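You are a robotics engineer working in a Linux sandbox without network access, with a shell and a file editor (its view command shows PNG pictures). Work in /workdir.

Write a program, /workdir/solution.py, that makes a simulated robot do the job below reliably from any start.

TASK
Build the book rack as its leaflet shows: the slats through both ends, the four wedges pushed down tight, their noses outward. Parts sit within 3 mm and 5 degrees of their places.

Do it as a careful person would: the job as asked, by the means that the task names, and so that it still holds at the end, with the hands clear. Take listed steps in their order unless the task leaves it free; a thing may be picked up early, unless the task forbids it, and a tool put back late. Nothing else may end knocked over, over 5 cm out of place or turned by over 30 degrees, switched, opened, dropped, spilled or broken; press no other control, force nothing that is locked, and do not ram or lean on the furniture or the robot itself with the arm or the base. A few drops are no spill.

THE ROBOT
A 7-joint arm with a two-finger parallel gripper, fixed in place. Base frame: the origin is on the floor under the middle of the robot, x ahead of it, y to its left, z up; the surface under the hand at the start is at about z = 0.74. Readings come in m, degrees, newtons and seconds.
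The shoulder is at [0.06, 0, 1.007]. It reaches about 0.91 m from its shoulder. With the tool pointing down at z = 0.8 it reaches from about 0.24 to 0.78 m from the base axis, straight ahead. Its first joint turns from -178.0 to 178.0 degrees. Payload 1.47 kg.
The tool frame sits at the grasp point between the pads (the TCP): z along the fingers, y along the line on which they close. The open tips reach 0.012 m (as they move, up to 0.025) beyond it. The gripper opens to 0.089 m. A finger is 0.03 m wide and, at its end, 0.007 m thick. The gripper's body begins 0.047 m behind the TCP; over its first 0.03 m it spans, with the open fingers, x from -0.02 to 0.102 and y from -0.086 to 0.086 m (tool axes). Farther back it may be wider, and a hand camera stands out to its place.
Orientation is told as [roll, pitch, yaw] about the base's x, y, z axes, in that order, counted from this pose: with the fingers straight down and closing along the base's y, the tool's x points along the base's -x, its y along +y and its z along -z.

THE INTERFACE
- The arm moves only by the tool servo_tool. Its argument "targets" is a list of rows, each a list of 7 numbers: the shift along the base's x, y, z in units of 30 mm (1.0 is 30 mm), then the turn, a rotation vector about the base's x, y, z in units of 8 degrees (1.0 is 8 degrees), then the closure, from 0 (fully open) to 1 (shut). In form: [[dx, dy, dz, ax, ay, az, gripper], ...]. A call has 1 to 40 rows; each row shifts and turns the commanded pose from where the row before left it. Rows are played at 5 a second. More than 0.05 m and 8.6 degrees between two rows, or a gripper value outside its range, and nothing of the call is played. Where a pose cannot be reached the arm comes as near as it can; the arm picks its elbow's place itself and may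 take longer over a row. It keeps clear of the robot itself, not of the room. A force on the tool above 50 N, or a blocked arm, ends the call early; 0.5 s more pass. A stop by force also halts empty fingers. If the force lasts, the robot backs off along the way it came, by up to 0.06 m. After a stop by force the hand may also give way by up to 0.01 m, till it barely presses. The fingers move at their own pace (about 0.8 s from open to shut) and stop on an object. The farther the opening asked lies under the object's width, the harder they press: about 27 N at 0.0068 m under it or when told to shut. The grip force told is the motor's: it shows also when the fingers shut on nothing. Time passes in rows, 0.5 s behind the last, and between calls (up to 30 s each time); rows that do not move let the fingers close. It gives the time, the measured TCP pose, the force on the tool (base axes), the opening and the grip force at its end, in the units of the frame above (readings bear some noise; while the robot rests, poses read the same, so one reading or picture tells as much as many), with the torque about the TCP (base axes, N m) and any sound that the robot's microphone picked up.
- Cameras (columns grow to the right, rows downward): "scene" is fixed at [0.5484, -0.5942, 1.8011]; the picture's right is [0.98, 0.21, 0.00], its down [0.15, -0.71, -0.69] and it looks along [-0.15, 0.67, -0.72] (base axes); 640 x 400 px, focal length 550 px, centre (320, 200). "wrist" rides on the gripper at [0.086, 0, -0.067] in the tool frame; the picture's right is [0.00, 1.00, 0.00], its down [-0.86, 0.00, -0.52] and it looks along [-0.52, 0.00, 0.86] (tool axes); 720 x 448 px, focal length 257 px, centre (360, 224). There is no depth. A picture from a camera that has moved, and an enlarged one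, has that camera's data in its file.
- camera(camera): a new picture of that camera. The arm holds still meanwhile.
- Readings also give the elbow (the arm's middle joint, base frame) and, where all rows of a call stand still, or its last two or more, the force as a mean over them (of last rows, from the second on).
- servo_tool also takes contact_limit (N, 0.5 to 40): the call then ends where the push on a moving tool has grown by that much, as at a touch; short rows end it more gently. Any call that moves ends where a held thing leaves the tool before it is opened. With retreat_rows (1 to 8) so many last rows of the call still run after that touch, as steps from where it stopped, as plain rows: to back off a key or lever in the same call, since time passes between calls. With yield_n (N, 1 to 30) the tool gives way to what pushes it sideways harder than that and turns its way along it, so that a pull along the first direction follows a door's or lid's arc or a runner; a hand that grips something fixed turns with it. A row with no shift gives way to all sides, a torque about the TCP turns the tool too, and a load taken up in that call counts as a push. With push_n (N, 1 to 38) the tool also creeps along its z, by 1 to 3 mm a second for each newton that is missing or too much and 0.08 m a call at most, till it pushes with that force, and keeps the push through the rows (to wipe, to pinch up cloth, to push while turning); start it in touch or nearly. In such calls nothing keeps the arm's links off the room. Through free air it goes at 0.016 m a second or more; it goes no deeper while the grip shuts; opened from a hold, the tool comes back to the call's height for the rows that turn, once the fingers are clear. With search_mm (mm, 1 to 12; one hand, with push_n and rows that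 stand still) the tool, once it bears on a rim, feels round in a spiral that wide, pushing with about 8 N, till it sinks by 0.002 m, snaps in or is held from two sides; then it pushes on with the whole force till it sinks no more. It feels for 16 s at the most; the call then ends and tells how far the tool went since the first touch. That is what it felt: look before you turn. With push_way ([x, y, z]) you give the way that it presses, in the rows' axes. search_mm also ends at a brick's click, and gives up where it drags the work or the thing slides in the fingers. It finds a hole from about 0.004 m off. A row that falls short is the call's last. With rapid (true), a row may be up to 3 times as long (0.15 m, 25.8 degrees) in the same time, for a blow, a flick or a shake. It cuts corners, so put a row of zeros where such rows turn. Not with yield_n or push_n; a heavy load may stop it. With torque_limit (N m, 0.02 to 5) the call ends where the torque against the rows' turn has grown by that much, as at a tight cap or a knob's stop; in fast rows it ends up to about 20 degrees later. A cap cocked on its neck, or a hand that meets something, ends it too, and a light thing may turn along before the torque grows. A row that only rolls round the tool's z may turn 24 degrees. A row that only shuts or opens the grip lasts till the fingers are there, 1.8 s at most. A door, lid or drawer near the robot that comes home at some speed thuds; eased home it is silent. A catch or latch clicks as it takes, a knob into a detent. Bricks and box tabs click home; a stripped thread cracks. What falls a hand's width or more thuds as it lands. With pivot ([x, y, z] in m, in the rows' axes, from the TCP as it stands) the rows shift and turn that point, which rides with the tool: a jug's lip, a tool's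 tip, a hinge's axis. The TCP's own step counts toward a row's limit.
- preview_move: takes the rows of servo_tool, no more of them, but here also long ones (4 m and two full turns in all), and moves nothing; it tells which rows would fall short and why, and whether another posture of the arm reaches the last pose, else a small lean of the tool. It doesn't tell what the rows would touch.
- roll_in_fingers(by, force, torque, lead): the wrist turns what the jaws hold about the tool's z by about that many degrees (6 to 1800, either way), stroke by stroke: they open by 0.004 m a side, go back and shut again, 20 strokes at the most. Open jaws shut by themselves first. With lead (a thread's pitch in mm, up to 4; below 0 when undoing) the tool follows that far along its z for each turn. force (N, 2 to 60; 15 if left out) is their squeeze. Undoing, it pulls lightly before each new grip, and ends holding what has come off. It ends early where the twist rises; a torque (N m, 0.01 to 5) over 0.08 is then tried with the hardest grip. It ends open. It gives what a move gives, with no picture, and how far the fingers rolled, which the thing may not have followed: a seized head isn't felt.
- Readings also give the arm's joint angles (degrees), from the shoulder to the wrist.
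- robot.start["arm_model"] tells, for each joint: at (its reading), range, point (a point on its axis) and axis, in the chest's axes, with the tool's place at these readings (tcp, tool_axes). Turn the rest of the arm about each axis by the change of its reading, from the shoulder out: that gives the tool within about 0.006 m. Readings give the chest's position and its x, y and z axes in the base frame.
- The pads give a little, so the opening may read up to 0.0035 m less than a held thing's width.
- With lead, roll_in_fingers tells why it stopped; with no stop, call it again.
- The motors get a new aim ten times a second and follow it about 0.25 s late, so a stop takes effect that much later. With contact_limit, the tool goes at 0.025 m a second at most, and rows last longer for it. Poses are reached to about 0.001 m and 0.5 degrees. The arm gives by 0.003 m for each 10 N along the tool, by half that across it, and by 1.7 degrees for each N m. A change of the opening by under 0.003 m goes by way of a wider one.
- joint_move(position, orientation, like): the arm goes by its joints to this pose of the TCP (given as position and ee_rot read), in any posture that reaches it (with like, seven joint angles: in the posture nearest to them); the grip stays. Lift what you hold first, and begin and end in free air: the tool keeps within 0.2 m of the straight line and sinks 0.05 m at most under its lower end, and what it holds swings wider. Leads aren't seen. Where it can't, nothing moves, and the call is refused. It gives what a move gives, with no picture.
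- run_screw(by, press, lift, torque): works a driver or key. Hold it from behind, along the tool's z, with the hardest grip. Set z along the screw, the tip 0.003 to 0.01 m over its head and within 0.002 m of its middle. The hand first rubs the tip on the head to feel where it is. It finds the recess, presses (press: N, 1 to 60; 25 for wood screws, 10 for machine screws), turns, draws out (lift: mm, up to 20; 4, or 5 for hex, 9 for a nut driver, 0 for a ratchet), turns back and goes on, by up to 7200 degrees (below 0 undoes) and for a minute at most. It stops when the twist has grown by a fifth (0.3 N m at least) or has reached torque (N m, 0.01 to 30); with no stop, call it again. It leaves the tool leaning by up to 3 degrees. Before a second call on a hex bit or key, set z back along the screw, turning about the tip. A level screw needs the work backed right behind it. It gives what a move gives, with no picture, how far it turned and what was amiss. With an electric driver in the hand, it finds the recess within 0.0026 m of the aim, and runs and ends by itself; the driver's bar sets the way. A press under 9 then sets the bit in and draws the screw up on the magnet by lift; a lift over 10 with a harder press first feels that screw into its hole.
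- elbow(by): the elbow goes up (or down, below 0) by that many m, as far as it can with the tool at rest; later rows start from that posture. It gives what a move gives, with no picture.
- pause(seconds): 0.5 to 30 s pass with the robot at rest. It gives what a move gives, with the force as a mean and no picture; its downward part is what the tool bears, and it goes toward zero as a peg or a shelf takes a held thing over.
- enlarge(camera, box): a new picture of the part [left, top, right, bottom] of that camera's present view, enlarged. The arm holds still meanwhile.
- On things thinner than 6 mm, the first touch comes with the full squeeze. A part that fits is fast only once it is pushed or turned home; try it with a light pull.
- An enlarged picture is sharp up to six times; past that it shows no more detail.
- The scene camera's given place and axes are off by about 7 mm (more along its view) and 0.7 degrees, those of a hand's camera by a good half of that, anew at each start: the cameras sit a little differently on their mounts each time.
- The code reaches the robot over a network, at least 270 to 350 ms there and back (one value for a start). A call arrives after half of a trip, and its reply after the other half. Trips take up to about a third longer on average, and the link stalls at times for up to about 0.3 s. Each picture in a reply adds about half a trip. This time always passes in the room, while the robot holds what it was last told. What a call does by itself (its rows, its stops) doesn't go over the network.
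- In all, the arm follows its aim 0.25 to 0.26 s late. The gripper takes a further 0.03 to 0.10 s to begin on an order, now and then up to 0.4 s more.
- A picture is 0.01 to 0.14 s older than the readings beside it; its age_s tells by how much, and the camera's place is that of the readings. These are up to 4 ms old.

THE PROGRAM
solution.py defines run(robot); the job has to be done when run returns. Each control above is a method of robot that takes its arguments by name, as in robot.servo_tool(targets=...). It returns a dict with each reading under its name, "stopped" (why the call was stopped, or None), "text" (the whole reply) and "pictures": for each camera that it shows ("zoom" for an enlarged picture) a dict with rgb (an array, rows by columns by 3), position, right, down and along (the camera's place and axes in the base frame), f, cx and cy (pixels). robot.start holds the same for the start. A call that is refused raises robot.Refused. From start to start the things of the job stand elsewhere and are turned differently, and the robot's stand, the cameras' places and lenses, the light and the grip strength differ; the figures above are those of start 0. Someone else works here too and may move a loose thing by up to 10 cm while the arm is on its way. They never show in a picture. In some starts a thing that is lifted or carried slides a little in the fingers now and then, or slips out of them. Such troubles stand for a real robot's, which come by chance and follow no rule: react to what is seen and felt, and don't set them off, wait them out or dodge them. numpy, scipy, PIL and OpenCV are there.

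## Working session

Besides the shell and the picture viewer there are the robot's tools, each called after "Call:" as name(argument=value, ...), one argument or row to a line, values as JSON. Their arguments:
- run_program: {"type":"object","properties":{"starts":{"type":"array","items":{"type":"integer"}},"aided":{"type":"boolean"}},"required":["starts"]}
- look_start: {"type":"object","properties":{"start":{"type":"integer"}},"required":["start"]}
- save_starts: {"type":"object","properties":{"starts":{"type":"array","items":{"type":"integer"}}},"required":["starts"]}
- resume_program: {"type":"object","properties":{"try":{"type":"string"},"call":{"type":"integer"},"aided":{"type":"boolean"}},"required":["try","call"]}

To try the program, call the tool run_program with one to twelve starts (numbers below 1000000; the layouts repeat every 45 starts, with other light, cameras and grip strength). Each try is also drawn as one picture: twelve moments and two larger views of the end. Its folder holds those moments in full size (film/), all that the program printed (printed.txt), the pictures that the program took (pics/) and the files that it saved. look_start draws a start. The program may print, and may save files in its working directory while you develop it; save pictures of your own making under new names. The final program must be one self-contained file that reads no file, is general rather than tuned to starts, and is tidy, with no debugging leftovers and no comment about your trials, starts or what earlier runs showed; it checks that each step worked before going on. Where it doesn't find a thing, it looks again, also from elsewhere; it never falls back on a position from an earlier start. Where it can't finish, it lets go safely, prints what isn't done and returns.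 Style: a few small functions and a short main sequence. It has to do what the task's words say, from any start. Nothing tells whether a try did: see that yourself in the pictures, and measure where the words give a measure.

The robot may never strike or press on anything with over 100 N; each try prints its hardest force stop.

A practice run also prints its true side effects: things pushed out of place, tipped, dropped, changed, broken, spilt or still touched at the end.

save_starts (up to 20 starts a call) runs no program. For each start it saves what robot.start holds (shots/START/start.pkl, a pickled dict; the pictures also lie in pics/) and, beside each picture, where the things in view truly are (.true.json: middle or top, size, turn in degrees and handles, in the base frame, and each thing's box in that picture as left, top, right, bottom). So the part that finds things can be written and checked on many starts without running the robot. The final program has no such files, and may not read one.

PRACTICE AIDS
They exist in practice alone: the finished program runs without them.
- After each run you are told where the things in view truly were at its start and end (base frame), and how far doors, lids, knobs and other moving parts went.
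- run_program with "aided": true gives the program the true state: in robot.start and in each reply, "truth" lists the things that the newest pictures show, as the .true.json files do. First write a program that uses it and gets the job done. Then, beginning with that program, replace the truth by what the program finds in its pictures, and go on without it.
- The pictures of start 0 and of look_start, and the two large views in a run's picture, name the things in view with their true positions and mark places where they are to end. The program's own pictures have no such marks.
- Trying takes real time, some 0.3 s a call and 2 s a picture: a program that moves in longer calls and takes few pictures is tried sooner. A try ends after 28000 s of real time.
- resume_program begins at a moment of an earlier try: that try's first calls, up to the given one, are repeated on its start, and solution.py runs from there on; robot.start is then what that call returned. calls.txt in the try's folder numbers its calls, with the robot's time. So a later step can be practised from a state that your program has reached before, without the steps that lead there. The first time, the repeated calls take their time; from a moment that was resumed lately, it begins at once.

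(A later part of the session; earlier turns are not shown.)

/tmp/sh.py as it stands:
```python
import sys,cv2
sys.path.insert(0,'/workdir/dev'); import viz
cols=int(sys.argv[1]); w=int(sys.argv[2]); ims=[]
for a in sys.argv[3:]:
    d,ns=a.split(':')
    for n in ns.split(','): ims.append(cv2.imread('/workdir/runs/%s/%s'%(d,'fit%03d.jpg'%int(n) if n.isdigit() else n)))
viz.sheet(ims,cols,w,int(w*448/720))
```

```bash
cd /workdir; rm -f /tmp/m.png; python3 /tmp/sh.py 3 560 056_start185:43,50,56 049_start141:69 049_start102:53 049_start109:138; grep -A22 "> insert_wedge 0 -1" runs/056_start185/log.txt | cut -c1-150
```

```text
 > insert_wedge 0 -1 c182
  > carry [333.1 503.2 895.9 -0. 0. 148.3] c182
   route z 858..940..920 goal [313.5 515.2 893.9 -31.7 -0. 0. ] turn 198 bend 40
   fit 43 a wedge 0.44 off [-0.6 0.1 0.7 0.1 -0.1 -0. ] pose [333.4 502.1 922.7 0.2 0.1 148.4]
   fit 44 a wedge 0.44 off [-1. 0.1 0.2 0.1 -0.4 -0. ] pose [333.8 501.8 922.2 0.2 -0.2 148.4]
   fit 45 a wedge 0.44 off [ 5.9 -0.2 4.5 -0.2 2. 0. ] pose [328. 505.7 926.5 -0. 2.2 148.5]
   fit 46 a wedge 0.42 off [-0.6 -0. 0.5 0. -1.1 0. ] pose [333.5 502.1 922.5 0.1 -0.9 148.4]
   fit 47 a wedge 0.42 off [-0.7 -0. 8.4 0. -1.2 0. ] pose [333.6 502.1 922.4 0.1 -0.9 148.4]
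   fit 48 a wedge 0.33 off [-1.9 0.1 10.8 0.1 1.9 -0. ] pose [334.5 501.4 916.8 0.2 2.2 148.4]
   fit 49 a wedge 0.26 off [ 2.1 0.1 -4.8 0.1 4. -0. ] pose [331.1 503.5 893.2 0.2 4.2 148.4]
   fit 50 a wedge 0.43 off [-0.7 -0.1 0.4 0.2 -0.8 0.1] pose [333.6 502.2 922.4 0.4 -0.6 148.6]
   fit 51 a wedge 0.42 off [-1.1 -0.2 8.1 0.3 -0.4 0.3] pose [334. 502. 922.2 0.4 -0.2 148.7]
   fit 52 a wedge 0.34 off [-1.7 -0. 10.9 0.3 2.1 0.1] pose [334.4 501.6 916.9 0.4 2.4 148.5]
   fit 53 a wedge 0.26 off [ 2.1 0. -4.7 0.2 4. -0. ] pose [331.2 503.5 893.3 0.3 4.2 148.4]
   fit 54 an end 0.72 off [ 0. 0.2 0.1 -0. 0. -0. ] pose [383.9 510.9 741. -0. -0. -31.7]
   fit 55 a slat 0.55 off [-1.2 -0. -0.3 0. -0.2 0.3] pose [443.3 435.4 785.7 0. -0.2 148.6]
   fit 56 a wedge 0.72 off [-0.2 0. -0.1 -0. 0.6 -0. ] pose [357.6 487.2 860.2 0.2 0.7 148.4]
   fit 57 a slat 0.63 off [-0.1 0.3 -0.1 0. -0.1 0. ] pose [443.2 435.1 785.7 0. -0.2 148.6]
  > feed [357.4 487.4 860.1 0. 0. 148.3] c191
   c194 t383 servo 6 {'cont': 3} at [336.9 501.2 854.1] [-0.2, 0.2, -31.6] F [0.0, 0.5, 2.0]  w 0.012 stopped in row 4: TOUCH 
   c195 t385 servo 6 {'push': 2} at [335.7 498.9 850.5] [-0.2, 0.3, -31.6] F [0.8, 0.5, 0.1]  w 0.012  
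   c196 t387 servo 3 {'cont': 3} at [335.6 498.6 842.7] [-0.2, 0.3, -31.6] F [0.6, 1.0, -0.2]  w 0.012  
   c197 t389 servo 6 {'cont': 4} at [336.9 497.9 830.9] [-0.2, 0.2, -31.6] F [0.1, 0.2, 0.5]  w 0.012  
```

View /tmp/m.png

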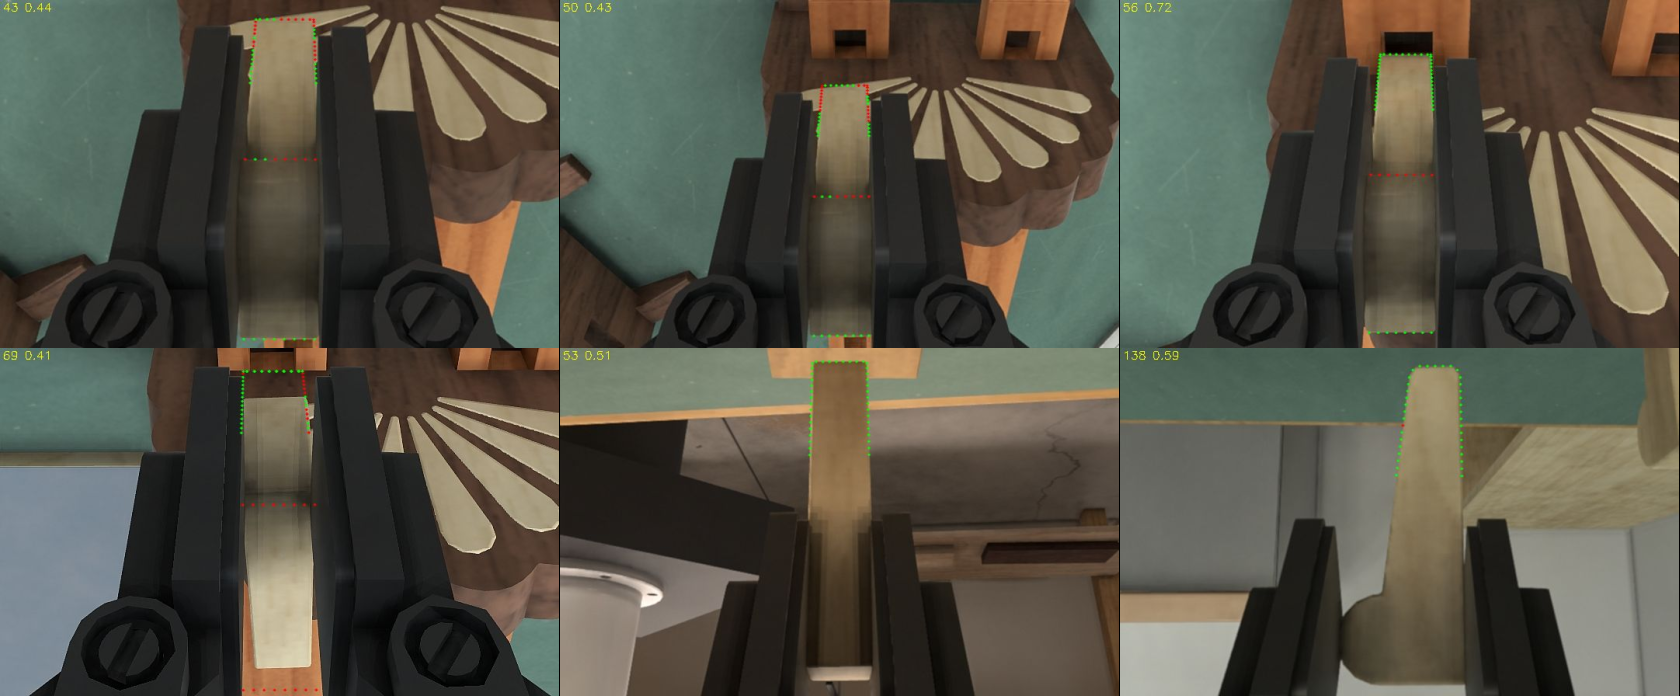

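```bash
cd /workdir/dev; wc -l p*.py core.py; cat p6_hand.py
```

```text
   274 p1_shapes.py
   219 p2_vision.py
   200 p3_arm.py
   144 p4_survey.py
   139 p5_plan.py
   274 p6_hand.py
   559 p7_job.py
  1809 core.py
  3618 total


# ---------------------------------------------------------------- picking, carrying, putting down

class Grip:
    """A way to hold a part, with the variants from which the handiest is taken.

    base, in the part's frame, lies between the fingertips, with its x away from the camera.
    The fingers come down from the hover height at the given opening, and go to the closed one.
    """

    def __init__(self, base, width, opening, hover, closed=0.0, turns=(0,), offsets=(0,), pitches=(0,), rolls=(0,)):
        self.base, self.width, self.opening, self.hover, self.closed = base, width, opening, hover, closed
        self.offset, self.pitches = offsets[0], pitches
        self.variants = list(itertools.product(turns, offsets, pitches, rolls))

    def tool(self, offset=0.0, pitch=0, roll=0):
        lift = 0.0155 * abs(np.sin(np.radians(pitch)))
        return self.base @ tool_pose((offset, 0, lift), 0, pitch, roll) @ shift(z=-fingertip(self.width))


NOSE_GRIP = 0.023       # from a wedge's back to the middle of the fingers, whose knuckles have to pass the end
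END_GRIP = Grip(pose((0, 0, 0.058), yaw=90), 0.018, 0.05, 0.075, turns=(0, 180), pitches=(0, -8, 8), rolls=(0, -4, 4))
LIGHT = 0.0403          # the opening that holds a slat just firmly enough to carry it
SLAT_GRIP, STARTED_SLAT_GRIP, CANTED_SLAT_GRIP = (
    Grip(shift(z=level), 0.042, 0.054, 0.1, closed, turns, (0.015, 0, -0.015, 0.03, -0.03), (0, -5, 5, -10, 10), (0, -4, 4))
    for level, closed, turns in ((-0.0045, LIGHT, (0, 180)), (-0.0045, LIGHT, (0,)), (-0.001, 0.037, (0, 180))))
WEDGE_GRIP = Grip(pose((NOSE_GRIP, 0, -0.0268), yaw=180), 0.012, 0.04, 0.06, rolls=(0, -3, 3, -6, 6, -9, 9))


def heading(wedge):
    """Where the head of a wedge that lies points to."""
    return yaw_of(wedge @ pose(pitch=-90))


def fallen_grip(wedge, pitch, yaw=0, along=0.018, height=MM):
    """A grip on a wedge that lies: so far from its middle towards its head, with the hand so turned and leaning."""
    axes = pose(place(wedge, WEDGE.middle), yaw=heading(wedge)) @ pose((along, 0, 0), yaw=yaw)
    x, y, z = place(inv(axes) @ wedge, WEDGE.points).T
    base = axes @ shift(-0.011 * np.sign(pitch), (y.min() + y.max()) / 2, z[np.abs(x) < 0.008].min() + height)
    return Grip(inv(wedge) @ base, np.ptp(y), np.ptp(y) + 0.012, 0.06, pitches=[pitch])


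class Hand:
    """The arm among the things of the latest survey, with the part that it holds."""

    def __init__(self, robot):
        self.arm, self.survey = Arm(robot), None
        self.load = self.grip = None
        self.held = None        # the load's pose in the tool frame
        self.frame = None       # where the load was picked up; corrected in place when it is put down
        self.engaged = False    # whether the load is in the rack, so that it can't be put back

    @property
    def carried(self):
        return self.arm.tool @ self.held

    def others(self, frame):
        """The things that may hide the one at that pose."""
        things = [thing for thing in self.survey.things if thing[1] is not frame]
        return things + [(self.load, self.carried)] if self.load else things

    def sight(self, shape, frame, *spreads, view=None, about=None, least=0.38):
        """Correct a thing's pose, in place, from a close view; later spreads serve where the first fits badly."""
        view = view or self.arm.close_view(place(frame, shape.cloud))
        fit = best_fit((Fit(shape, frame.copy(), [view], spread, about, self.others(frame)) for spread in spreads),
                       least, enough=0.5)
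        if fit is None:
            raise NotFound(f"{shape.name} is not where it was")
        frame[:] = fit.pose

    def sight_load(self, view=None):
        """See how the load sits in the fingers, in which it may have slid down."""
        shape, corners = HELD_WEDGE if self.load is WEDGE else self.load, place(self.carried, self.load.corners)

        def fitted(view, sunk, slide, turn):
            return Fit(shape, shift(z=-sunk) @ view.tool @ self.held, [view],
                       [slide, 0.4, 1.5 * slide, turn, slide, turn], view.tool @ shift(z=0.015))

        def fits():
            close = view or self.arm.close_view(corners)
            yield from (fitted(close, 0, slide, 0.4) for slide in (1, 3, 8))
            wider = self.arm.close_view(np.r_[corners, corners - (0, 0, 0.035)])
            yield from (fitted(wider, sunk, 4, turn) for turn in (0.4, 4) for sunk in (0, 0.008, 0.016, 0.024))

        fit = best_fit(fits(), enough=0.5)
        if fit is None:
            raise NotFound(f"{self.load.name} is not in the fingers as it was")
        self.held = inv(fit.lines[0].view.tool) @ fit.pose

    def travel(self, goal, rest=2):
        """Go round or over everything to that tool pose, or to as near above it as is clear."""
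        if self.arm.twisted and not self.load:
            self.arm.swing(drawn_in(tool_pose((*goal[:2, 3], LOOKOUT), yaw_of(goal @ DOWN))))
        body, heights = hand_solid(self.arm.reading["width"]).outline(0.025), self.survey.heights()
        if self.load:
            body = np.r_[body, place(self.held, self.load.outline(0.012))]
            heights, hazard = grown(heights, 0.014) + 0.016, np.clip(0.07 - distance_to(~self.survey.table), 0, None)
        else:
            heights, hazard = grown(heights, 0.02).clip(END_TOP + 0.01) + 0.02, 0 * heights
        path = route(self.arm.aim, goal, body, heights, hazard)
        if path[0, 2] > self.arm.aim[2, 3] + MM:
            self.arm.rise(path[0, 2] - self.arm.aim[2, 3])
        self.arm.follow(path, 0.16 if self.load else 0.22, rest)

    def inspect(self, target, distance, turn, down, pitch=0):
        """Bring the camera to look at a point; turn tells how far it is from facing the robot."""
        self.travel(drawn_in(self.arm.facing(target, distance, bearing(target) + 180 + turn, down, pitch)))

    def carry(self, frame):
        self.travel(frame @ inv(self.held))
        self.sight_load()

    def tightness(self, opening, frame=None):
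        """A function that tells what it costs to bring the hand, so far open, to a tool pose at that thing."""
        hand, heights = hand_solid(opening).outline(0.012), self.survey.heights([frame])
        for shape, other in self.survey.things:
            if other is frame:
                heights += 0.004 * (heights > place(frame, shape.middle)[2] - TABLE - 0.002)
        margins = [(grown(heights, by), weight) for by, weight in ((0, 200), (0.01, 3), (0.02, 1))]
        return lambda tool: strain(tool) + sum(weight * (clearance(plan, place(tool, hand)) < -0.002)
                                               for plan, weight in margins)

    def choose_grip(self, frame, grip, goals):
        """The variant of a grip that best suits a part and one of its goals, after its cost."""
        cost, options = self.tightness(grip.opening, frame), []
        for turn, offset, pitch, roll in grip.variants:
            at_goal = min((strain(goal @ grip.tool(offset, pitch)) for goal in goals), default=0)
            options.append((cost(frame @ pose(yaw=turn) @ grip.tool(offset, pitch, roll)) + at_goal
                            + abs(offset - grip.offset) / 0.015 + 2 * (abs(offset) > 0.02)
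                            + abs(pitch) / 6 + abs(roll) / 2, turn, offset, pitch, roll))
        return min(options)

    def free(self, slat):
        """Where a slat leaves the fingers no room, draw it aside, pressing on it with the shut fingertips."""
        if self.choose_grip(slat, SLAT_GRIP, [])[0] < 100:
            return
        heights, options = self.survey.heights([slat]), []
        to_press, to_grip = (self.tightness(opening, slat) for opening in (0, SLAT_GRIP.opening))
        tool = min((way @ tool_pose((0, 0, SLAT_HALF + fingertip(0)), 0) for way in both_ways(slat)), key=to_press)
        for length, angle in itertools.product((0.02, 0.035, 0.05), range(0, 360, 30)):
            step = np.r_[arc((0, 0), length, [yaw_of(slat) + angle])[0], 0]
            swept = place(slat, SLAT.cloud) + step * np.array([0.5, 1])[:, None, None]
            bumps = (clearance(heights, swept) < -0.003).any() or self.survey.table[cells(swept)].mean() < 0.9
            room = min(to_grip(pose(step) @ way @ SLAT_GRIP.tool()) for way in both_ways(slat))
            options.append((200 * bumps + room + to_press(pose(step) @ tool) + 30 * length, tuple(step)))
        cost, step = min(options)
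        if cost + to_press(tool) > 100:
            raise NoRoom("the hand cannot get at a slat")
        self.arm.set_opening(0)
        self.travel(shift(z=0.006) @ tool)
        self.arm.move(shift(z=0.006) @ tool, 0.1)
        self.arm.rise(-0.012, 0.02, contact_limit=3)
        self.arm.move(pose(step) @ self.arm.aim, 0.03, push_n=6)
        self.arm.rise(0.05)
        slat[:3, 3] += step

    def pick(self, shape, frame, grip, goals=()):
        arm = self.arm
        if grip is SLAT_GRIP and is_canted(frame):
            grip = CANTED_SLAT_GRIP
        elif grip is SLAT_GRIP:
            self.free(frame)
        cost, turn, offset, pitch, roll = self.choose_grip(frame, grip, goals)
        if cost > 100:
            raise NoRoom(f"the hand cannot get at {shape.name}")
        frame[:] = frame @ pose(yaw=turn)
        arm.set_opening(grip.opening)
        hover = shift(z=grip.hover) @ frame @ grip.tool(offset, pitch, roll)
        self.travel(hover, rest=0)
        arm.move(hover, rest=2)
        if grip is WEDGE_GRIP:
            self.sight(WEDGE_HEAD, frame, [2, 2, 0.5, 0.5, 0.3, 2.5], [2, 3, 3, 4, 2, 2.5])
        elif shape is not WEDGE:
            self.sight(shape, frame, [2, 2, 1.5, 1.5, 1.5, 2.5])
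        if shape is SLAT and lies_flat(frame):
            frame[:] = levelled(frame)
        tool = frame @ grip.tool(offset, pitch, roll)
        arm.move(shift(z=grip.hover - 0.03) @ tool, 0.1)
        if arm.move(tool, 0.05, contact_limit=6) and arm.tool[2, 3] > tool[2, 3] + 0.003:
            raise Trouble(f"the fingers met something on their way to {shape.name}")
        arm.settle(tool)
        arm.set_opening(max(grip.closed, grip.width - MM) if roll and shape is WEDGE else grip.closed)
        for wider in np.array([0.4, 0.8, 0]) * MM:
            if grip.closed == LIGHT and not 2.3 < arm.reading["gripper_force"] < 6.5:
                arm.set_opening(LIGHT + wider)
        if not 0.5 * grip.width < arm.reading["width"] < grip.width + 0.004 or not arm.gripping:
            raise Trouble(f"the fingers missed {shape.name}")
        self.survey.remove(frame)
        self.load, self.grip, self.held, self.frame = shape, grip, inv(grip.tool(offset, pitch)), frame
        self.engaged = False
        if roll and shape is WEDGE:
            arm.rise(0.034, 0.04)
            arm.set_opening(grip.closed)

    def turn_for(self, goal):
        """Count the load, which is alike both ways, as held the way that suits the wrist at the goal."""
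        def cost(held):
            tool = goal @ inv(held)
            return strain(tool) + 0.002 * abs(coordinates(tool)[3] - coordinates(self.arm.aim)[3])

        self.held = min(both_ways(self.held), key=cost)

    def lower(self, frame):
        """Bring the load down until it bears, about at that pose."""
        self.arm.go(shift(z=0.005) @ frame @ inv(self.held))
        self.arm.rise(-0.009, 0.02, contact_limit=3)

    def leave(self, opening):
        """Open the fingers so far; returns where the load was left."""
        self.frame[:] = self.carried
        self.survey.add(self.load, self.frame)
        self.load = None
        self.arm.set_opening(opening)
        return self.frame

    def release(self, rise):
        frame = self.leave(self.grip.width + 0.012)
        self.arm.rise(rise)
        return frame

    def put(self, goal):
        if self.load is WEDGE:
            self.travel(goal @ inv(self.held))
        else:
            self.turn_for(goal)
            self.carry(goal)
        self.lower(goal)
        return self.release(self.grip.hover)

    def feed(self, over):
        """Lower the wedge into the hole under that pose, feeling along the rim if need be; tells whether it went in."""
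        arm, tip = self.arm, place(self.held, WEDGE_TIP)

        def off():
            return place(inv(over) @ arm.tool, tip) - WEDGE_TIP

        arm.settle(over @ inv(self.held), (0.8, 0.3, 1.2), tip)
        for reach in np.array([1.5, 1.5, 2.5, 2.5, 0]) * MM:
            arm.rise(-0.014 - off()[2], 0.02, contact_limit=3)
            _, aside, height = off()
            if height < -0.009:
                return True
            if reach:
                across = -(aside + np.copysign(reach, aside)) * over[:3, 1]
                arm.move(pose(across) @ arm.aim, 0.003, push_n=2, push_way=[0, 0, -1])
        arm.move(over @ inv(self.held), 0.04, rest=1)
        return False

    def stow(self, goal):
        """Stand the wedge in a hole of the holder."""
        over = goal @ shift(z=0.033)
        self.carry(over)
        self.arm.move(over @ inv(self.held), 0.06)
        for aside in np.array([(0, 0), (2, 0), (-2, 0), (0, 3), (0, -3)]) * MM:
            if self.feed(over @ shift(*aside)):
                self.arm.rise((goal - self.carried)[2, 3] + 0.01, 0.02, contact_limit=3)
                return self.release(0.04)
        raise Trouble("the wedge does not go into the holder")

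    def let_go(self, trouble):
        """Put the load back, or else down where it is, and draw the open hand up."""
        if self.load and not self.engaged and not isinstance(trouble, (Slip, NotFound) if self.load is END else Slip):
            try:
                (self.stow if self.grip is WEDGE_GRIP else self.put)(self.frame.copy())
            except Trouble as further:
                trouble = further
        if self.load and not self.engaged and not isinstance(trouble, Slip):
            with contextlib.suppress(Trouble):
                self.arm.rise(TABLE - place(self.carried, self.load.corners)[:, 2].min(), contact_limit=3)
        self.load, width = None, self.arm.reading["width"]
        for step, size in ((self.arm.set_opening, width + 0.014 * (width < 0.05 or self.arm.gripping)), (self.arm.rise, 0.08)):
            with contextlib.suppress(Trouble):
                step(size)
```

```bash
cd /workdir/dev; cat p7_job.py
```

```text
# ---------------------------------------------------------------- the job

ATTEMPTS = 10
SPAN = 2 * (END_HALF + SHOULDER)    # from one end's middle to the other's
TIGHT = 0.0338                      # how far a tight wedge stands out above its tenon
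TENON = SLAT.corners[SLAT.corners[:, 0] > 0.06]
VIEWPOINTS = [(-0.3, 0.44, 22), (-0.15, 0.58, 35), (0.15, 0.58, 35), (0.3, 0.44, 22), (0, 0.44, 22)]
FLAT_SLAT = [shift(z=height) for height in (0.007, 0.017, 0.027)]
PROPPED_SLAT = [shift(z=0.043), pose((0, 0, 0.03), pitch=-9), pose((0, 0, 0.03), pitch=9)]
FALLEN_WEDGE = [pose((0.027, -side * 0.0085, 0.0059), pitch=90) @ pose(yaw=side * 90) for side in (-1, 1)] + [
    pose((0.027, 0, 0), pitch=-90, yaw=180), pose((0.025, 0, 0.0263), pitch=75)]
LIFTING_PLACES = [(90, 0), (270, 0)] + list(itertools.product((0, 180), (0.018, 0, -0.018)))
NEARBY = np.moveaxis(np.mgrid[-60:60:2.5, -60:60:2.5, -35:35:2.5], 0, -1) * MM


def seat(end, side):
    """The pose of a slat that is home in that end, with its x through the mortise."""
    return end @ shift(END_HALF + SHOULDER, side * MORTISE_Y, MORTISE_Z) @ pose(yaw=180)


def turned_in(slat, out, yaw, pitch=0):
    """A slat that is so far from home, turned about the place where it goes through the end."""
    pivot = shift(SHOULDER + out)
    return slat @ pivot @ pose(yaw=yaw, pitch=pitch) @ inv(pivot)


def wedge_in(end, side, top=TIGHT, out=0.0):
    """The pose of a wedge whose top is so far above that tenon and whose back is so far from the end."""
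    return seat(end, side) @ shift(SHOULDER + 2 * END_HALF + out, 0, SLAT_HALF + top)


def over_hole(end, side, slat):
    """The pose of a wedge whose tip is just above the middle of what shows of the slat's hole."""
    wall = place(inv(wedge_in(end, side, 0)) @ slat, (HOLE_OUTER, 0, SLAT_HALF))
    if wall[0] < 0.009:
        raise Trouble("the tenon is not far enough through")
    return wedge_in(end, side, 0) @ shift(max((wall[0] - 0.0107) / 2, 0.3 * MM), wall[1], wall[2] + WEDGE_LENGTH + 0.004)


def bare_tenon(view, slat):
    """How much of a slat's tenon still shows between its shoulder and the end; 0 where that can't be seen."""
    xs = np.arange(0.07, 0.133, 0.25 * MM)
    points = place(slat, [[(x, y * MM, SLAT_HALF) for x in xs] for y in (-12, -10, -8, 8, 10, 12)])
    colour = log_colour(view.sample(cv2.GaussianBlur(np.float32(view.rgb), (0, 0), 1), points).mean(0))
    darkening = (colour[:-6] - colour[6:]) @ (1.5, 0, -0.5) * view.shows(points[0])[6:]
    return xs[3 + darkening.argmax()] - SHOULDER if darkening.max() > 0.5 else 0.0


def cream_body(views, centre, things):
    """The largest lump of points near a place that have the wedges' colour in every view that shows them."""
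    points = centre + NEARBY.reshape(-1, 3)
    shown = np.array([view.shows(points, things) for view in views])
    cream = [view.likeness(log_colour(view.colours_at(points)), CREAM) > 0.4 for view in views]
    inside = (cream | ~shown).all(0) & (shown.sum(0) > 1) & (points[:, 2] > TABLE)
    for shape, frame in things:
        if shape in (END, WEDGE):
            inside[inside] = shape.gap(place(inv(frame), points[inside])) > 0.004
    lumps = ndimage.label(ndimage.binary_opening(inside.reshape(NEARBY.shape[:3])))[0].ravel()
    return points[lumps == 1 + np.bincount(lumps, minlength=2)[1:].argmax()]


def bedded(wedge):
    """The pose near that one in which a wedge lies flat on the table or on a board, or None."""
    for ground, rest in itertools.product((0, 0.009), FALLEN_WEDGE):
        flat = pose((0, 0, TABLE + ground), yaw=heading(wedge)) @ rest
        flat[:2, 3] += place(wedge - flat, WEDGE.middle)[:2]
        if norm(place(wedge - flat, WEDGE.corners), axis=1).max() < 0.004:
            return flat
    return None


def ways_to_lie(points):
    """Poses in which a wedge lies along those points; none where they are too few to be one."""
    if len(points) < 200:
        return
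    middle = points.mean(0)
    along = np.linalg.eigh(np.cov(points.T))[1][:, -1]
    for (x, y, z), roll in itertools.product((along, -along), (0, 90, 180, 270)):
        turn = pose(middle, pitch=np.degrees(np.arccos(z)), yaw=np.degrees(np.arctan2(y, x)))
        yield turn @ pose(yaw=roll) @ pose(-WEDGE.middle)


class Job(Hand):
    """What is known of the parts, and the leaflet's steps. A step may be taken again after a trouble."""

    def __init__(self, robot):
        super().__init__(robot)
        self.site = self.holder = None
        self.ends = []          # the first end comes first once there is a site
        self.slats, self.wedges = [], []    # those that wait
        self.holes = {y: pose((-0.0073, y, 0.035), pitch=-0.7) for y in HOLDER_HOLES}    # how a wedge stands in each
        self.fitted = {}        # by (shape, end, side): the pose in the first end's frame
        self.parts = {}         # the same in the base frame

    @property
    def rack(self):
        return self.ends[0]

    def joined(self, within=0.03):
        """Whether the second end is on the slats, so near its home."""
        return norm(place(inv(self.rack), self.ends[1][:3, 3]) - (SPAN, 0, 0)) < within

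    @property
    def built(self):
        """The rack so far, as (shape, pose) pairs."""
        return [(END, end) for end in self.ends[:1 + self.joined()]] + [(key[0], part) for key, part in self.parts.items()]

    def note(self, key, frame):
        self.fitted[key], self.parts[key] = inv(self.rack) @ frame, frame

    def count(self, shape):
        return sum(key[0] is shape for key in self.fitted)

    @property
    def wedge_astray(self):
        return len(self.wedges) + self.count(WEDGE) < 4

    # ---- finding the parts

    def look_around(self, attempt):
        """Survey the table, from other places at each attempt, and find every part."""
        arm, views = self.arm, []
        arm.set_opening(0.04)
        stray = arc((0, 0), 0.03 * (attempt > 0), [100 * attempt])[0]
        for u, v, pitch in VIEWPOINTS:
            goal = tool_pose(place(pose(yaw=-45), (u + stray[0], v + stray[1], LOOKOUT)), -135, pitch)
            if not views:
                arm.swing(goal)
            arm.move(goal, 0.23, rest=2)
            views.append(arm.wide_view())
        arm.lens.tint = table_tint(views[-1].rgb)
        self.survey = Survey(views)
        self.find_ends()
        try:
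            self.find_wedges()
            self.find_slats(attempt > 0)
        except Trouble:
            if arm.lens.calibrated:
                raise

    def find_ends(self):
        ends = [self.survey.find(END, [shift(z=0.004)], [4, 4, 4, 3, 3, 4], self.ends) for _ in range(2)]
        if self.ends:
            ends = min((ends, ends[::-1]), key=lambda pair: np.sqrt(norm(np.subtract(pair, self.ends)[:, :3, 3], axis=1)).sum())
        if self.site is not None:
            ends[0][:], ends[1][:] = (facing_like(end, way) for end, way in zip(ends, both_ways(self.site)))
        for end in ends:
            if end[2, 2] > np.cos(np.radians(1.5)):
                end[:] = levelled(end)
        self.ends = ends
        self.parts = {key: self.survey.add(key[0], self.rack @ local) for key, local in self.fitted.items()}

    def find_wedges(self):
        survey = self.survey
        holder = survey.find(HOLDER, [shift(z=0.0397)], [3, 6, 1, 0.3, 0.3, 3])
        holder[:] = min(both_ways(holder), key=lambda frame: survey.bare[cells(place(frame, WEDGE_BOARD.cloud))].mean())
        survey.add(WEDGE_BOARD, holder.copy())
        self.holder, wedges = holder, [levelled(holder) @ local for local in self.holes.values()]
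        self.wedges = [survey.add(WEDGE, wedge) for wedge in wedges if survey.likeness(WEDGE_HEAD, wedge) > 0.4]

    def find_slats(self, disturbed):
        survey, rests = self.survey, FLAT_SLAT + PROPPED_SLAT * disturbed
        self.slats = [survey.find(SLAT, rests, [6, 4, 4, 1, 3, 3]) for _ in range(2 - self.count(SLAT))]
        for slat in self.slats * disturbed:
            level, *rolled = (Fit(SLAT, slat @ pose(roll=roll), survey.views, [2, 2, 3, spread, 1, 1], slat, self.others(slat))
                              for roll, spread in ((0, 1), (-17, 5), (17, 5)))
            fit = max(rolled, key=lambda fit: fit.score)
            if fit.score > level.score + 0.012 and is_canted(fit.pose):
                slat[:] = fit.pose
        with contextlib.suppress(Trouble):
            survey.add(RAILS, survey.find(SLAT_BOARD, [shift()], [5, 5, 1, 0.3, 0.3, 3]))

    def find_fallen_wedge(self):
        """Study the likely places. Where that is in vain and the rack covers one of them, move the rack."""
        rests = [shift(z=TABLE + ground) @ rest for ground in (0, 0.012, 0.045) for rest in FALLEN_WEDGE]
        spots = [place(guess, WEDGE.middle) for guess in self.survey.guesses(WEDGE, rests, 360, 0.045, 180)]
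        for spot in spots:
            with contextlib.suppress(NotFound):
                return self.study_wedge(spot)
        covered = [spot for spot in spots if distance_to(relief(self.built) > 0)[cells(spot)] < 0.015]
        if covered:
            self.uncover(covered[0])
        raise NotFound("a wedge is not to be seen")

    def study_wedge(self, centre):
        """Look at a place from three sides; returns the pose of the wedge that lies there."""
        views, things = [], self.survey.things
        self.arm.set_opening(0.04)
        for turn, down, pitch in ((-90, 60, 0), (0, 60, 0), (90, 85, 25)):
            self.inspect(centre, 0.23, turn, down, pitch)
            views.append(self.arm.close_view(centre + block(0.05, 0.05, -0.02, 0.02)))
        fits = [Fit(WEDGE, guess, views, [3, 3, 3, 5, 5, 10], guess @ pose(WEDGE.middle), things)
                for guess in ways_to_lie(cream_body(views, centre, things))]
        fit = best_fit(fits, least=0.5, enough=1)
        if fit is None:
            raise NotFound("a wedge is not where it was")
        return self.survey.add(WEDGE, fit.pose)

    def calibrate(self):
        """Learn how the wrist camera sits by looking at an end from five sides."""
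        end, views = min(self.ends, key=lambda end: norm(end[:2, 3] - 0.35)), []
        for turn, down, pitch, distance in ((-110, 55, -10, 0.33), (-110, 80, 20, 0.23), (0, 60, 0, 0.3),
                                            (110, 85, 25, 0.23), (110, 50, -15, 0.33)):
            self.inspect(place(end, (0, 0, 0.06)), distance, turn, down, pitch)
            views.append(self.arm.close_view(place(end, END.corners * 1.15)))
        blockers = self.others(end)
        for spreads, turn, needed in (((5, 8, 11), 2, 3), ((1, 3, 6), 0.5, 4), ((0.5,), 0.3, 4)):
            fits = [best_fit((Fit(END, end, [view], [spread] * 3 + [turn] * 3, blockers=blockers) for spread in spreads),
                             least=0.4, enough=0.5) for view in views]
            fits = [fit for fit in fits if fit]
            if len(fits) < needed:
                self.arm.lens.error = np.eye(4)
                raise Trouble("an end is not where it was")
            end = calibrate(self.arm.lens, fits)
        self.arm.lens.calibrated = True

    # ---- the first end

    def park(self, shape, frame, site=None):
        """Put an end or a slat down on a level place off the site, and correct its pose in place."""
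        grip = END_GRIP if shape is END else SLAT_GRIP
        goal = choose_parking(self.survey, shape, frame, shift(z=-shape.corners[:, 2].min()), [grip.tool()], site)
        self.pick(shape, frame, grip, both_ways(goal))
        self.put(goal)

    def clear_site(self, site, slats):
        """Put aside the second end and those slats where they are in the way."""
        for shape, frame in [(END, self.ends[1])] + [(SLAT, slat) for slat in slats]:
            if in_the_way(shape, frame, site):
                self.park(shape, frame, site)

    def drift(self):
        """How far the rack, once built on the first end as it stands, would be from its site."""
        return norm(place(self.rack - self.site, FLOOR), axis=1).max()

    def stand_first_end(self):
        if self.site is not None and self.drift() < 0.012:
            return
        for slat in itertools.filterfalse(is_canted, self.slats):
            with contextlib.suppress(NoRoom):
                self.free(slat)
        self.site = choose_site(self.survey, self.ends, self.slats)
        self.ends.sort(key=lambda end: gap_to(END, end)[cells(place(self.site, ROOM))].min())
        self.clear_site(self.site, self.slats)
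        self.pick(END, self.rack, END_GRIP, both_ways(self.site))
        self.put(self.site)
        self.arm.rise(0.02, rest=2)
        self.sight(END, self.rack, [2, 2, 1, 1, 1, 2])

    def move_rack(self, goal, lift):
        """Lift the unfinished rack by its first end, set it down at the goal and find the parts anew."""
        self.pick(END, self.rack, END_GRIP)
        self.engaged, goal = True, facing_like(goal, self.rack)
        self.arm.rise(lift, 0.03)
        self.arm.move(shift(z=lift) @ goal @ inv(self.held), 0.04)
        self.lower(goal)
        self.release(END_GRIP.hover)
        self.look_around(0)

    def straighten_rack(self):
        """Move the unfinished rack back to its site where it is far from it and the way is free."""
        loose = [(END, self.ends[1])] * (not self.joined()) + [(SLAT, slat) for slat in self.slats]
        if not self.fitted or self.wedge_astray or any(in_the_way(*part, self.site) for part in loose):
            return
        if self.drift() > 0.025:
            with contextlib.suppress(NoRoom):
                self.move_rack(self.site, 0.005 + 0.02 * self.joined())

    def uncover(self, spot):
        """Move the rack away from a wedge that lies under it or hard by it."""
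        points = np.concatenate([place(frame, shape.outline(0.012)) for shape, frame in self.built])
        heights, options = grown(self.survey.heights([frame for _, frame in self.built]), 0.008), []
        for length, angle in itertools.product((0.04, 0.06, 0.08, 0.1, 0.12), range(0, 360, 15)):
            step = np.r_[arc((0, 0), length, [angle])[0], 0]
            bumps = min(clearance(heights, points + way) for way in (step, step / 2 + (0, 0, 0.015))) < -0.003
            room = norm((points + step - spot)[:, :2], axis=1) - 0.3 * (points[:, 2] - TABLE)
            reach = max(strain(pose(step) @ way @ END_GRIP.tool()).clip(max=50) for way in both_ways(self.rack))
            options.append((200 * (bumps or not self.survey.table[cells(points + step)].all())
                            + 10 * crowding(room.min(), 0.06) + reach + 10 * length, tuple(step)))
        cost, step = min(options)
        if cost > 100:
            raise NoRoom("the hand cannot get at a wedge")
        self.move_rack(pose(step) @ self.rack, 0.02 + 0.01 * self.joined())

    # ---- the slats

    def started_slat(self, side):
        """The slat, if any, whose tip is in that mortise already."""
        home = seat(self.rack, side)
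        for slat in self.slats:
            slat[:] = facing_like(slat, home)
            tip = place(inv(home) @ slat, (SLAT_TIP, 0, 0))
            if SHOULDER < tip[0] < SLAT_TIP + 0.01 and norm(tip[1:]) < 0.015:
                return slat
        return None

    def fit_slat(self, side):
        slat = self.started_slat(side)
        if slat is None:
            if not self.fitted:
                self.stand_first_end()
            out = self.bring_slat(side)
        else:
            out = -(inv(seat(self.rack, side)) @ slat)[0, 3]
            self.pick(SLAT, slat, STARTED_SLAT_GRIP)
        start = turned_in(seat(self.rack, side) @ shift(-out), out, 0.6 * side, 0.8)
        self.arm.go(shift(z=-0.3 * MM) @ start @ inv(self.held), (2, 0.4, 0.4), place(self.held, (SLAT_TIP - 0.01, 0, 0)))
        self.push_slat(side, out)
        slat = self.release(0.1)
        self.rack[:2] = levelled(slat @ inv(seat(np.eye(4), side)))[:2]
        self.travel(tool_pose(place(self.rack, (0.03, 0, 0.2)), yaw_of(self.rack) + 180, 10))
        self.sight(END, self.rack, [3, 3, 0.2, 0.1, 0.1, 2])
        self.sight(SLAT, slat, [2, 1, 2, 0.5, 2, 1])
        miss = place(inv(seat(self.rack, side)) @ slat, (SHOULDER, 0, 0)) - (SHOULDER, 0, 0)
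        if (np.abs(miss) > (0.0025, 0.005, 0.005)).any():
            raise Trouble("the slat is not home")
        self.note((SLAT, 0, side), slat)

    def bring_slat(self, side):
        """Fetch a slat and hold it before a mortise; returns how far it has to go."""
        goals = [seat(self.rack, side) @ shift(-0.08)]
        slat, *rest = sorted(self.slats, key=lambda slat: gap_to(SLAT, slat)[cells(place(self.rack, PATH))].min()
                             + (self.choose_grip(slat, SLAT_GRIP, goals)[0] > 100))
        self.clear_site(self.rack, [])
        with contextlib.suppress(NoRoom):
            self.clear_site(self.rack, rest)
            if not lies_flat(slat):
                self.park(SLAT, slat)
        self.pick(SLAT, slat, SLAT_GRIP, goals)
        self.carry(seat(self.rack, side) @ shift(-0.085, -0.03 * side, 0.06) @ pose(pitch=-8))
        self.sight(END, self.rack, [3, 3, 0.2, 0.1, 0.1, 2])
        before = seat(self.rack, side) @ shift(-0.075)
        self.arm.move(shift(z=0.035) @ before @ inv(self.held), 0.1)
        self.arm.move(before @ inv(self.held), 0.1, rest=2)
        self.sight_load()
        return 0.06

    def push_slat(self, side, out):
        """Push the lightly held slat home by stages, sinking a little so that it bears on the end and does not lift it.

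        A slat that jams turns the end, and comes free by turning along.
        """
        arm, self.engaged = self.arm, True
        for _ in range(6):
            step = out + 0.003 if out < 0.02 else max(out - 0.028, 0.013)
            arm.move(arm.aim @ self.held @ shift(step, 0, -0.015 * step) @ inv(self.held), 0.03, rest=1)
            self.sight_load()
            expected = out - step
            out = max(bare_tenon(arm.close_view(place(self.carried, TENON)), self.carried), expected)
            if out < 0.003:
                return
            if out > 0.04:
                arm.move(arm.aim @ self.held @ shift(-0.03) @ inv(self.held), 0.03)
                self.engaged = False
                raise Trouble("the slat does not go into its mortise")
            jammed, droop = out > expected + 0.006, np.degrees(self.carried[2, 0])
            if jammed or droop > 0.5:
                arm.move(turned_in(arm.aim @ self.held, out, 1.8 * side * jammed, droop + 0.4) @ inv(self.held), 0.03)

    # ---- the wedges

    def fit_wedge(self, which, side):
        wedge = self.seen_wedge(which, side)
        if wedge is None:
            self.fetch_wedge(which, side)
            wedge = self.insert_wedge(which, side)
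        self.note((WEDGE, which, side), wedge)
        self.press(wedge, wedge_in(self.ends[which], side))

    def seen_wedge(self, which, side):
        """Look at a tenon from above; returns the pose of its wedge, or None where it has none."""
        end, key = self.ends[which], (WEDGE, which, side)
        if self.fitted.pop(key, None) is not None:
            self.survey.remove(self.parts.pop(key))
        self.arm.set_opening(0.04)
        self.travel(wedge_in(end, side, 0.095) @ WEDGE_GRIP.tool())
        self.sight(END, end, [2, 2, 0.2, 0.1, 0.3, 1])
        view = self.arm.close_view(place(wedge_in(end, side, TIGHT + 0.01), WEDGE.corners))
        fit = best_fit((Fit(WEDGE_HEAD, wedge_in(end, side, top), [view], [1, 1, 3, 1, 2, 1])
                        for top in (TIGHT, TIGHT + 0.01, TIGHT + 0.02)), least=0.42, enough=0.5)
        return self.survey.add(WEDGE, fit.pose) if fit else None

    def lifting_grip(self, wedge):
        """The handiest grip from above on a fallen wedge, after its cost."""
        options = []
        for (yaw, along), pitch, height in itertools.product(LIFTING_PLACES, (0, -25, 25), (2 * MM, 6 * MM)):
            grip = fallen_grip(wedge, pitch, yaw, along, height)
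            options.append((self.choose_grip(wedge, grip, [])[0] + 300 * height + 2 * (yaw % 180 > 0), grip))
        return min(options, key=lambda option: option[0])

    def park_wedge(self, wedge):
        """Lay a fallen wedge down where the leaning hand can get at it; returns its new pose."""
        cost, grip = self.lifting_grip(wedge)
        if cost > 100:
            raise NoRoom("the hand cannot get at a wedge")
        rest = pose(yaw=-heading(wedge)) @ wedge
        rest[:3, 3] -= [*place(rest, WEDGE.middle)[:2], place(rest, WEDGE.corners)[:, 2].min()]
        tools = [grip.tool(pitch=grip.pitches[0]), fallen_grip(wedge, 45, height=3 * MM).tool(pitch=45)]
        goal = choose_parking(self.survey, WEDGE, wedge, rest, tools, self.rack)
        self.pick(WEDGE, wedge, grip)
        self.survey.remove(self.put(goal))
        return self.study_wedge(place(wedge, WEDGE.middle))

    def lay_ready(self, wedge):
        """The pose of a fallen wedge once it lies flat where the leaning hand can get at it."""
        for _ in range(4):
            flat = bedded(wedge)
            if flat is not None:
                wedge[:] = flat
                if self.choose_grip(wedge, fallen_grip(wedge, 45), [])[0] < 100:
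                    return wedge
            wedge = self.park_wedge(wedge)
        raise Trouble("a wedge does not come to lie flat")

    def retrieve_wedge(self):
        """Pick a fallen wedge up with the hand leaning, and stand it in the holder."""
        wedge = self.find_fallen_wedge()
        if wedge[2, 2] > 0.95 and self.choose_grip(wedge, WEDGE_GRIP, [])[0] < 100:
            return self.wedges.append(wedge)
        if self.lifting_grip(wedge)[0] > 100:
            self.uncover(place(wedge, WEDGE.middle))
            wedge = self.find_fallen_wedge()
        wedge = self.lay_ready(wedge)
        self.inspect(self.holder[:3, 3], 0.25, 0, 70, 10)
        self.sight(HOLDER, self.holder, [1, 2, 0.5, 0.2, 0.2, 1], least=0.25)
        grip, cost, stands = fallen_grip(wedge, 45), self.tightness(0.04, wedge), []
        for y, yaw in itertools.product(HOLDER_HOLES, (0, 90, 180, 270)):
            stand = levelled(self.holder) @ pose((0, y, 0.035), yaw=yaw) @ shift(-0.0058)
            if all(norm((stand - other)[:3, 3]) > 0.03 for other in self.wedges):
                again = min(cost(stand @ WEDGE_GRIP.tool(roll=roll)) for roll in (0, -9, 9))
                stands.append((cost(stand @ shift(z=0.011) @ grip.tool(pitch=45)) + again, y, yaw, stand))
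        _, y, yaw, stand = min(stands)
        self.pick(WEDGE, wedge, grip)
        stand = self.stow(stand)
        self.holes[y] = pose((0, y, 0.043 if yaw % 180 else 0.035), yaw=yaw) @ shift(-0.0068)
        stand[:] = levelled(self.holder) @ self.holes[y]
        self.wedges.append(stand)

    def fetch_wedge(self, which, side):
        """Take a wedge out of the holder, after standing there the one that is astray."""
        for _ in range(2):
            if self.wedge_astray:
                self.retrieve_wedge()
                self.straighten_rack()
            goals = [wedge_in(self.ends[which], side)]
            self.wedges.sort(key=lambda wedge: self.choose_grip(wedge, WEDGE_GRIP, goals)[0] + radius(wedge[:3, 3]))
            wedge = self.wedges.pop(0)
            with contextlib.suppress(NotFound):
                return self.pick(WEDGE, wedge, WEDGE_GRIP, goals)
            self.survey.remove(wedge)
        raise NotFound("a wedge is not where it was")

    def insert_wedge(self, which, side):
        arm, end, slat = self.arm, self.ends[which], self.parts[SLAT, 0, -side if which else side]
        self.carry(wedge_in(end, side, WEDGE_LENGTH + 0.04, 0.03))
        self.sight(END, end, [2, 2, 0.2, 0.1, 0.3, 1])
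        slat[:] = seat(end, side)
        self.sight(SLAT, slat, [1.5, 0.5, 0.3, 0.3, 1, 0.5], view=arm.close_view(place(slat, TENON)),
                   about=slat @ shift(0.1))
        arm.move(over_hole(end, side, slat) @ inv(self.held), 0.06, rest=2)
        gripped = self.held
        for outwards in np.array([0, 0, 1]) * MM:
            self.held = gripped
            view = arm.close_view(place(self.carried, np.r_[WEDGE.corners, WEDGE.corners - (0, 0, 0.015)]))
            self.sight_load(view)
            with contextlib.suppress(Trouble):
                self.sight(SLAT, slat, [1, 1, 0.3, 0.3, 1, 0.5], view=view, about=slat @ shift(0.1))
            if self.feed(over_hole(end, side, slat) @ shift(outwards)):
                self.engaged = True
                way = (inv(end) @ (wedge_in(end, side, WEDGE_LENGTH - 0.024, 0.4 * MM) - self.carried))[:3, 3]
                arm.move(pose(end[:3, :3] @ (way * (1, 0, 1))) @ arm.aim, 0.02, contact_limit=4)
                return self.release(0.04)
        raise Trouble("the wedge does not go into its hole")

    def press(self, wedge, home):
        """Push a wedge down with the shut fingertips until it is home and bears."""
        arm, tool = self.arm, home @ tool_pose((NOSE_GRIP, (inv(home) @ wedge)[1, 3], 0.0241), 180)
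        arm.set_opening(0)
        arm.move(shift(z=max((wedge - home)[2, 3], 0) + 0.003) @ tool, 0.06)
        for force in (1, 1, 1.3, 1.6, 2, 2.5, 3, 5, 8):
            arm.play([arm.aim] * 14, push_n=force)
            proud = (arm.tool - tool)[2, 3]
            if proud < -0.004 or (proud < 0.001 and arm.reading["mean force"][2] > 0.5):
                break
        arm.rise(0.05)
        if abs(proud) > 0.003:
            raise Trouble("the wedge does not sit as it should")

    def tighten(self):
        for which, side in itertools.product((0, 1), (-1, 1)):
            self.fit_wedge(which, side)

    # ---- the second end

    def fit_second_end(self):
        arm, home = self.arm, self.rack @ shift(SPAN) @ pose(yaw=180)
        started = (np.abs(untwist(inv(home @ shift(-0.025)) @ self.ends[1])) < [0.03, 0.008, 0.008, 5, 5, 8]).all()
        stations = [home @ pose((-0.11, 0, 0.016), pitch=lean) for lean in (0, -6, 6)]
        self.pick(END, self.ends[1], END_GRIP, [] if started else [way for pair in map(both_ways, stations) for way in pair])
        self.turn_for(home)
        if not started:
            home = self.bring_second_end(home, min(stations, key=lambda station: strain(station @ inv(self.held))))
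        self.leave(0.022)
        self.sight(END, self.ends[1], [1.5, 2, 0.3, 0.3, 0.3, 1], view=arm.wide_view())
        off = (inv(home) @ self.ends[1])[:3, 3]
        if abs(off[1]) > 0.003 and not started:
            raise Trouble("the second end is not in line with the slats")
        arm.rise(MM)
        arm.move(pose((0.006 - off[0]) * home[:3, 0]) @ arm.aim, 0.03)
        self.ends[1][:] = home @ shift(0.003)
        arm.set_opening(0.04)
        arm.rise(0.08)
        self.inspect(place(self.rack, (SPAN / 2, 0, 0.06)), 0.3, wrap(2 * (yaw_of(self.rack) + 90 - bearing(home[:3, 3]))) / 2, 75, 15)
        view = arm.wide_view()
        for end in self.ends:
            self.sight(END, end, [3, 2, 0.3, 0.3, 1, 2], view=view)
        if not self.joined(0.004):
            raise Trouble("the second end is not home")

    def bring_second_end(self, home, station):
        """Stand the held end before the tenons; returns its home, corrected by where they point."""
        self.carry(station)
        view, slats = self.arm.wide_view(), [self.parts[SLAT, 0, side] for side in (-1, 1)]
        for slat in slats:
            slat[:] = facing_like(slat, home)
            self.sight(SLAT, slat, [2, 2, 1, 0.3, 1, 1], view=view)
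        home = home @ shift(*np.mean([place(inv(home) @ slat, (-SHOULDER - END_HALF, 0, 0))[:2] for slat in slats], axis=0))
        self.engaged = True
        self.arm.move(station @ inv(self.held), 0.1)
        self.arm.move(home @ shift(-0.061, 0, 0.014) @ inv(self.held), 0.06)
        self.lower(home @ shift(-0.061))
        return home


def run(robot):
    job = Job(robot)
    steps = [("finding the parts", job.calibrate), ("the first end", job.stand_first_end),
             ("the first slat", job.fit_slat, -1), ("the second slat", job.fit_slat, 1),
             ("the first wedge", job.fit_wedge, 0, -1), ("the second wedge", job.fit_wedge, 0, 1),
             ("the second end", job.fit_second_end),
             ("the third wedge", job.fit_wedge, 1, -1), ("the fourth wedge", job.fit_wedge, 1, 1),
             ("tightening the wedges", job.tighten)]
    for done, (name, step, *details) in enumerate(steps):
        for attempt in range(ATTEMPTS):
            try:
                job.look_around(attempt)
                job.straighten_rack()
                step(*details)
                break
            except Trouble as trouble:
                print(f"{name}: {trouble}")
                job.let_go(trouble)
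        else:
            print("Not done:", ", ".join(step[0] for step in steps[done:]))
            return
    job.arm.rise(0.1)
    print("The rack is built.")
```

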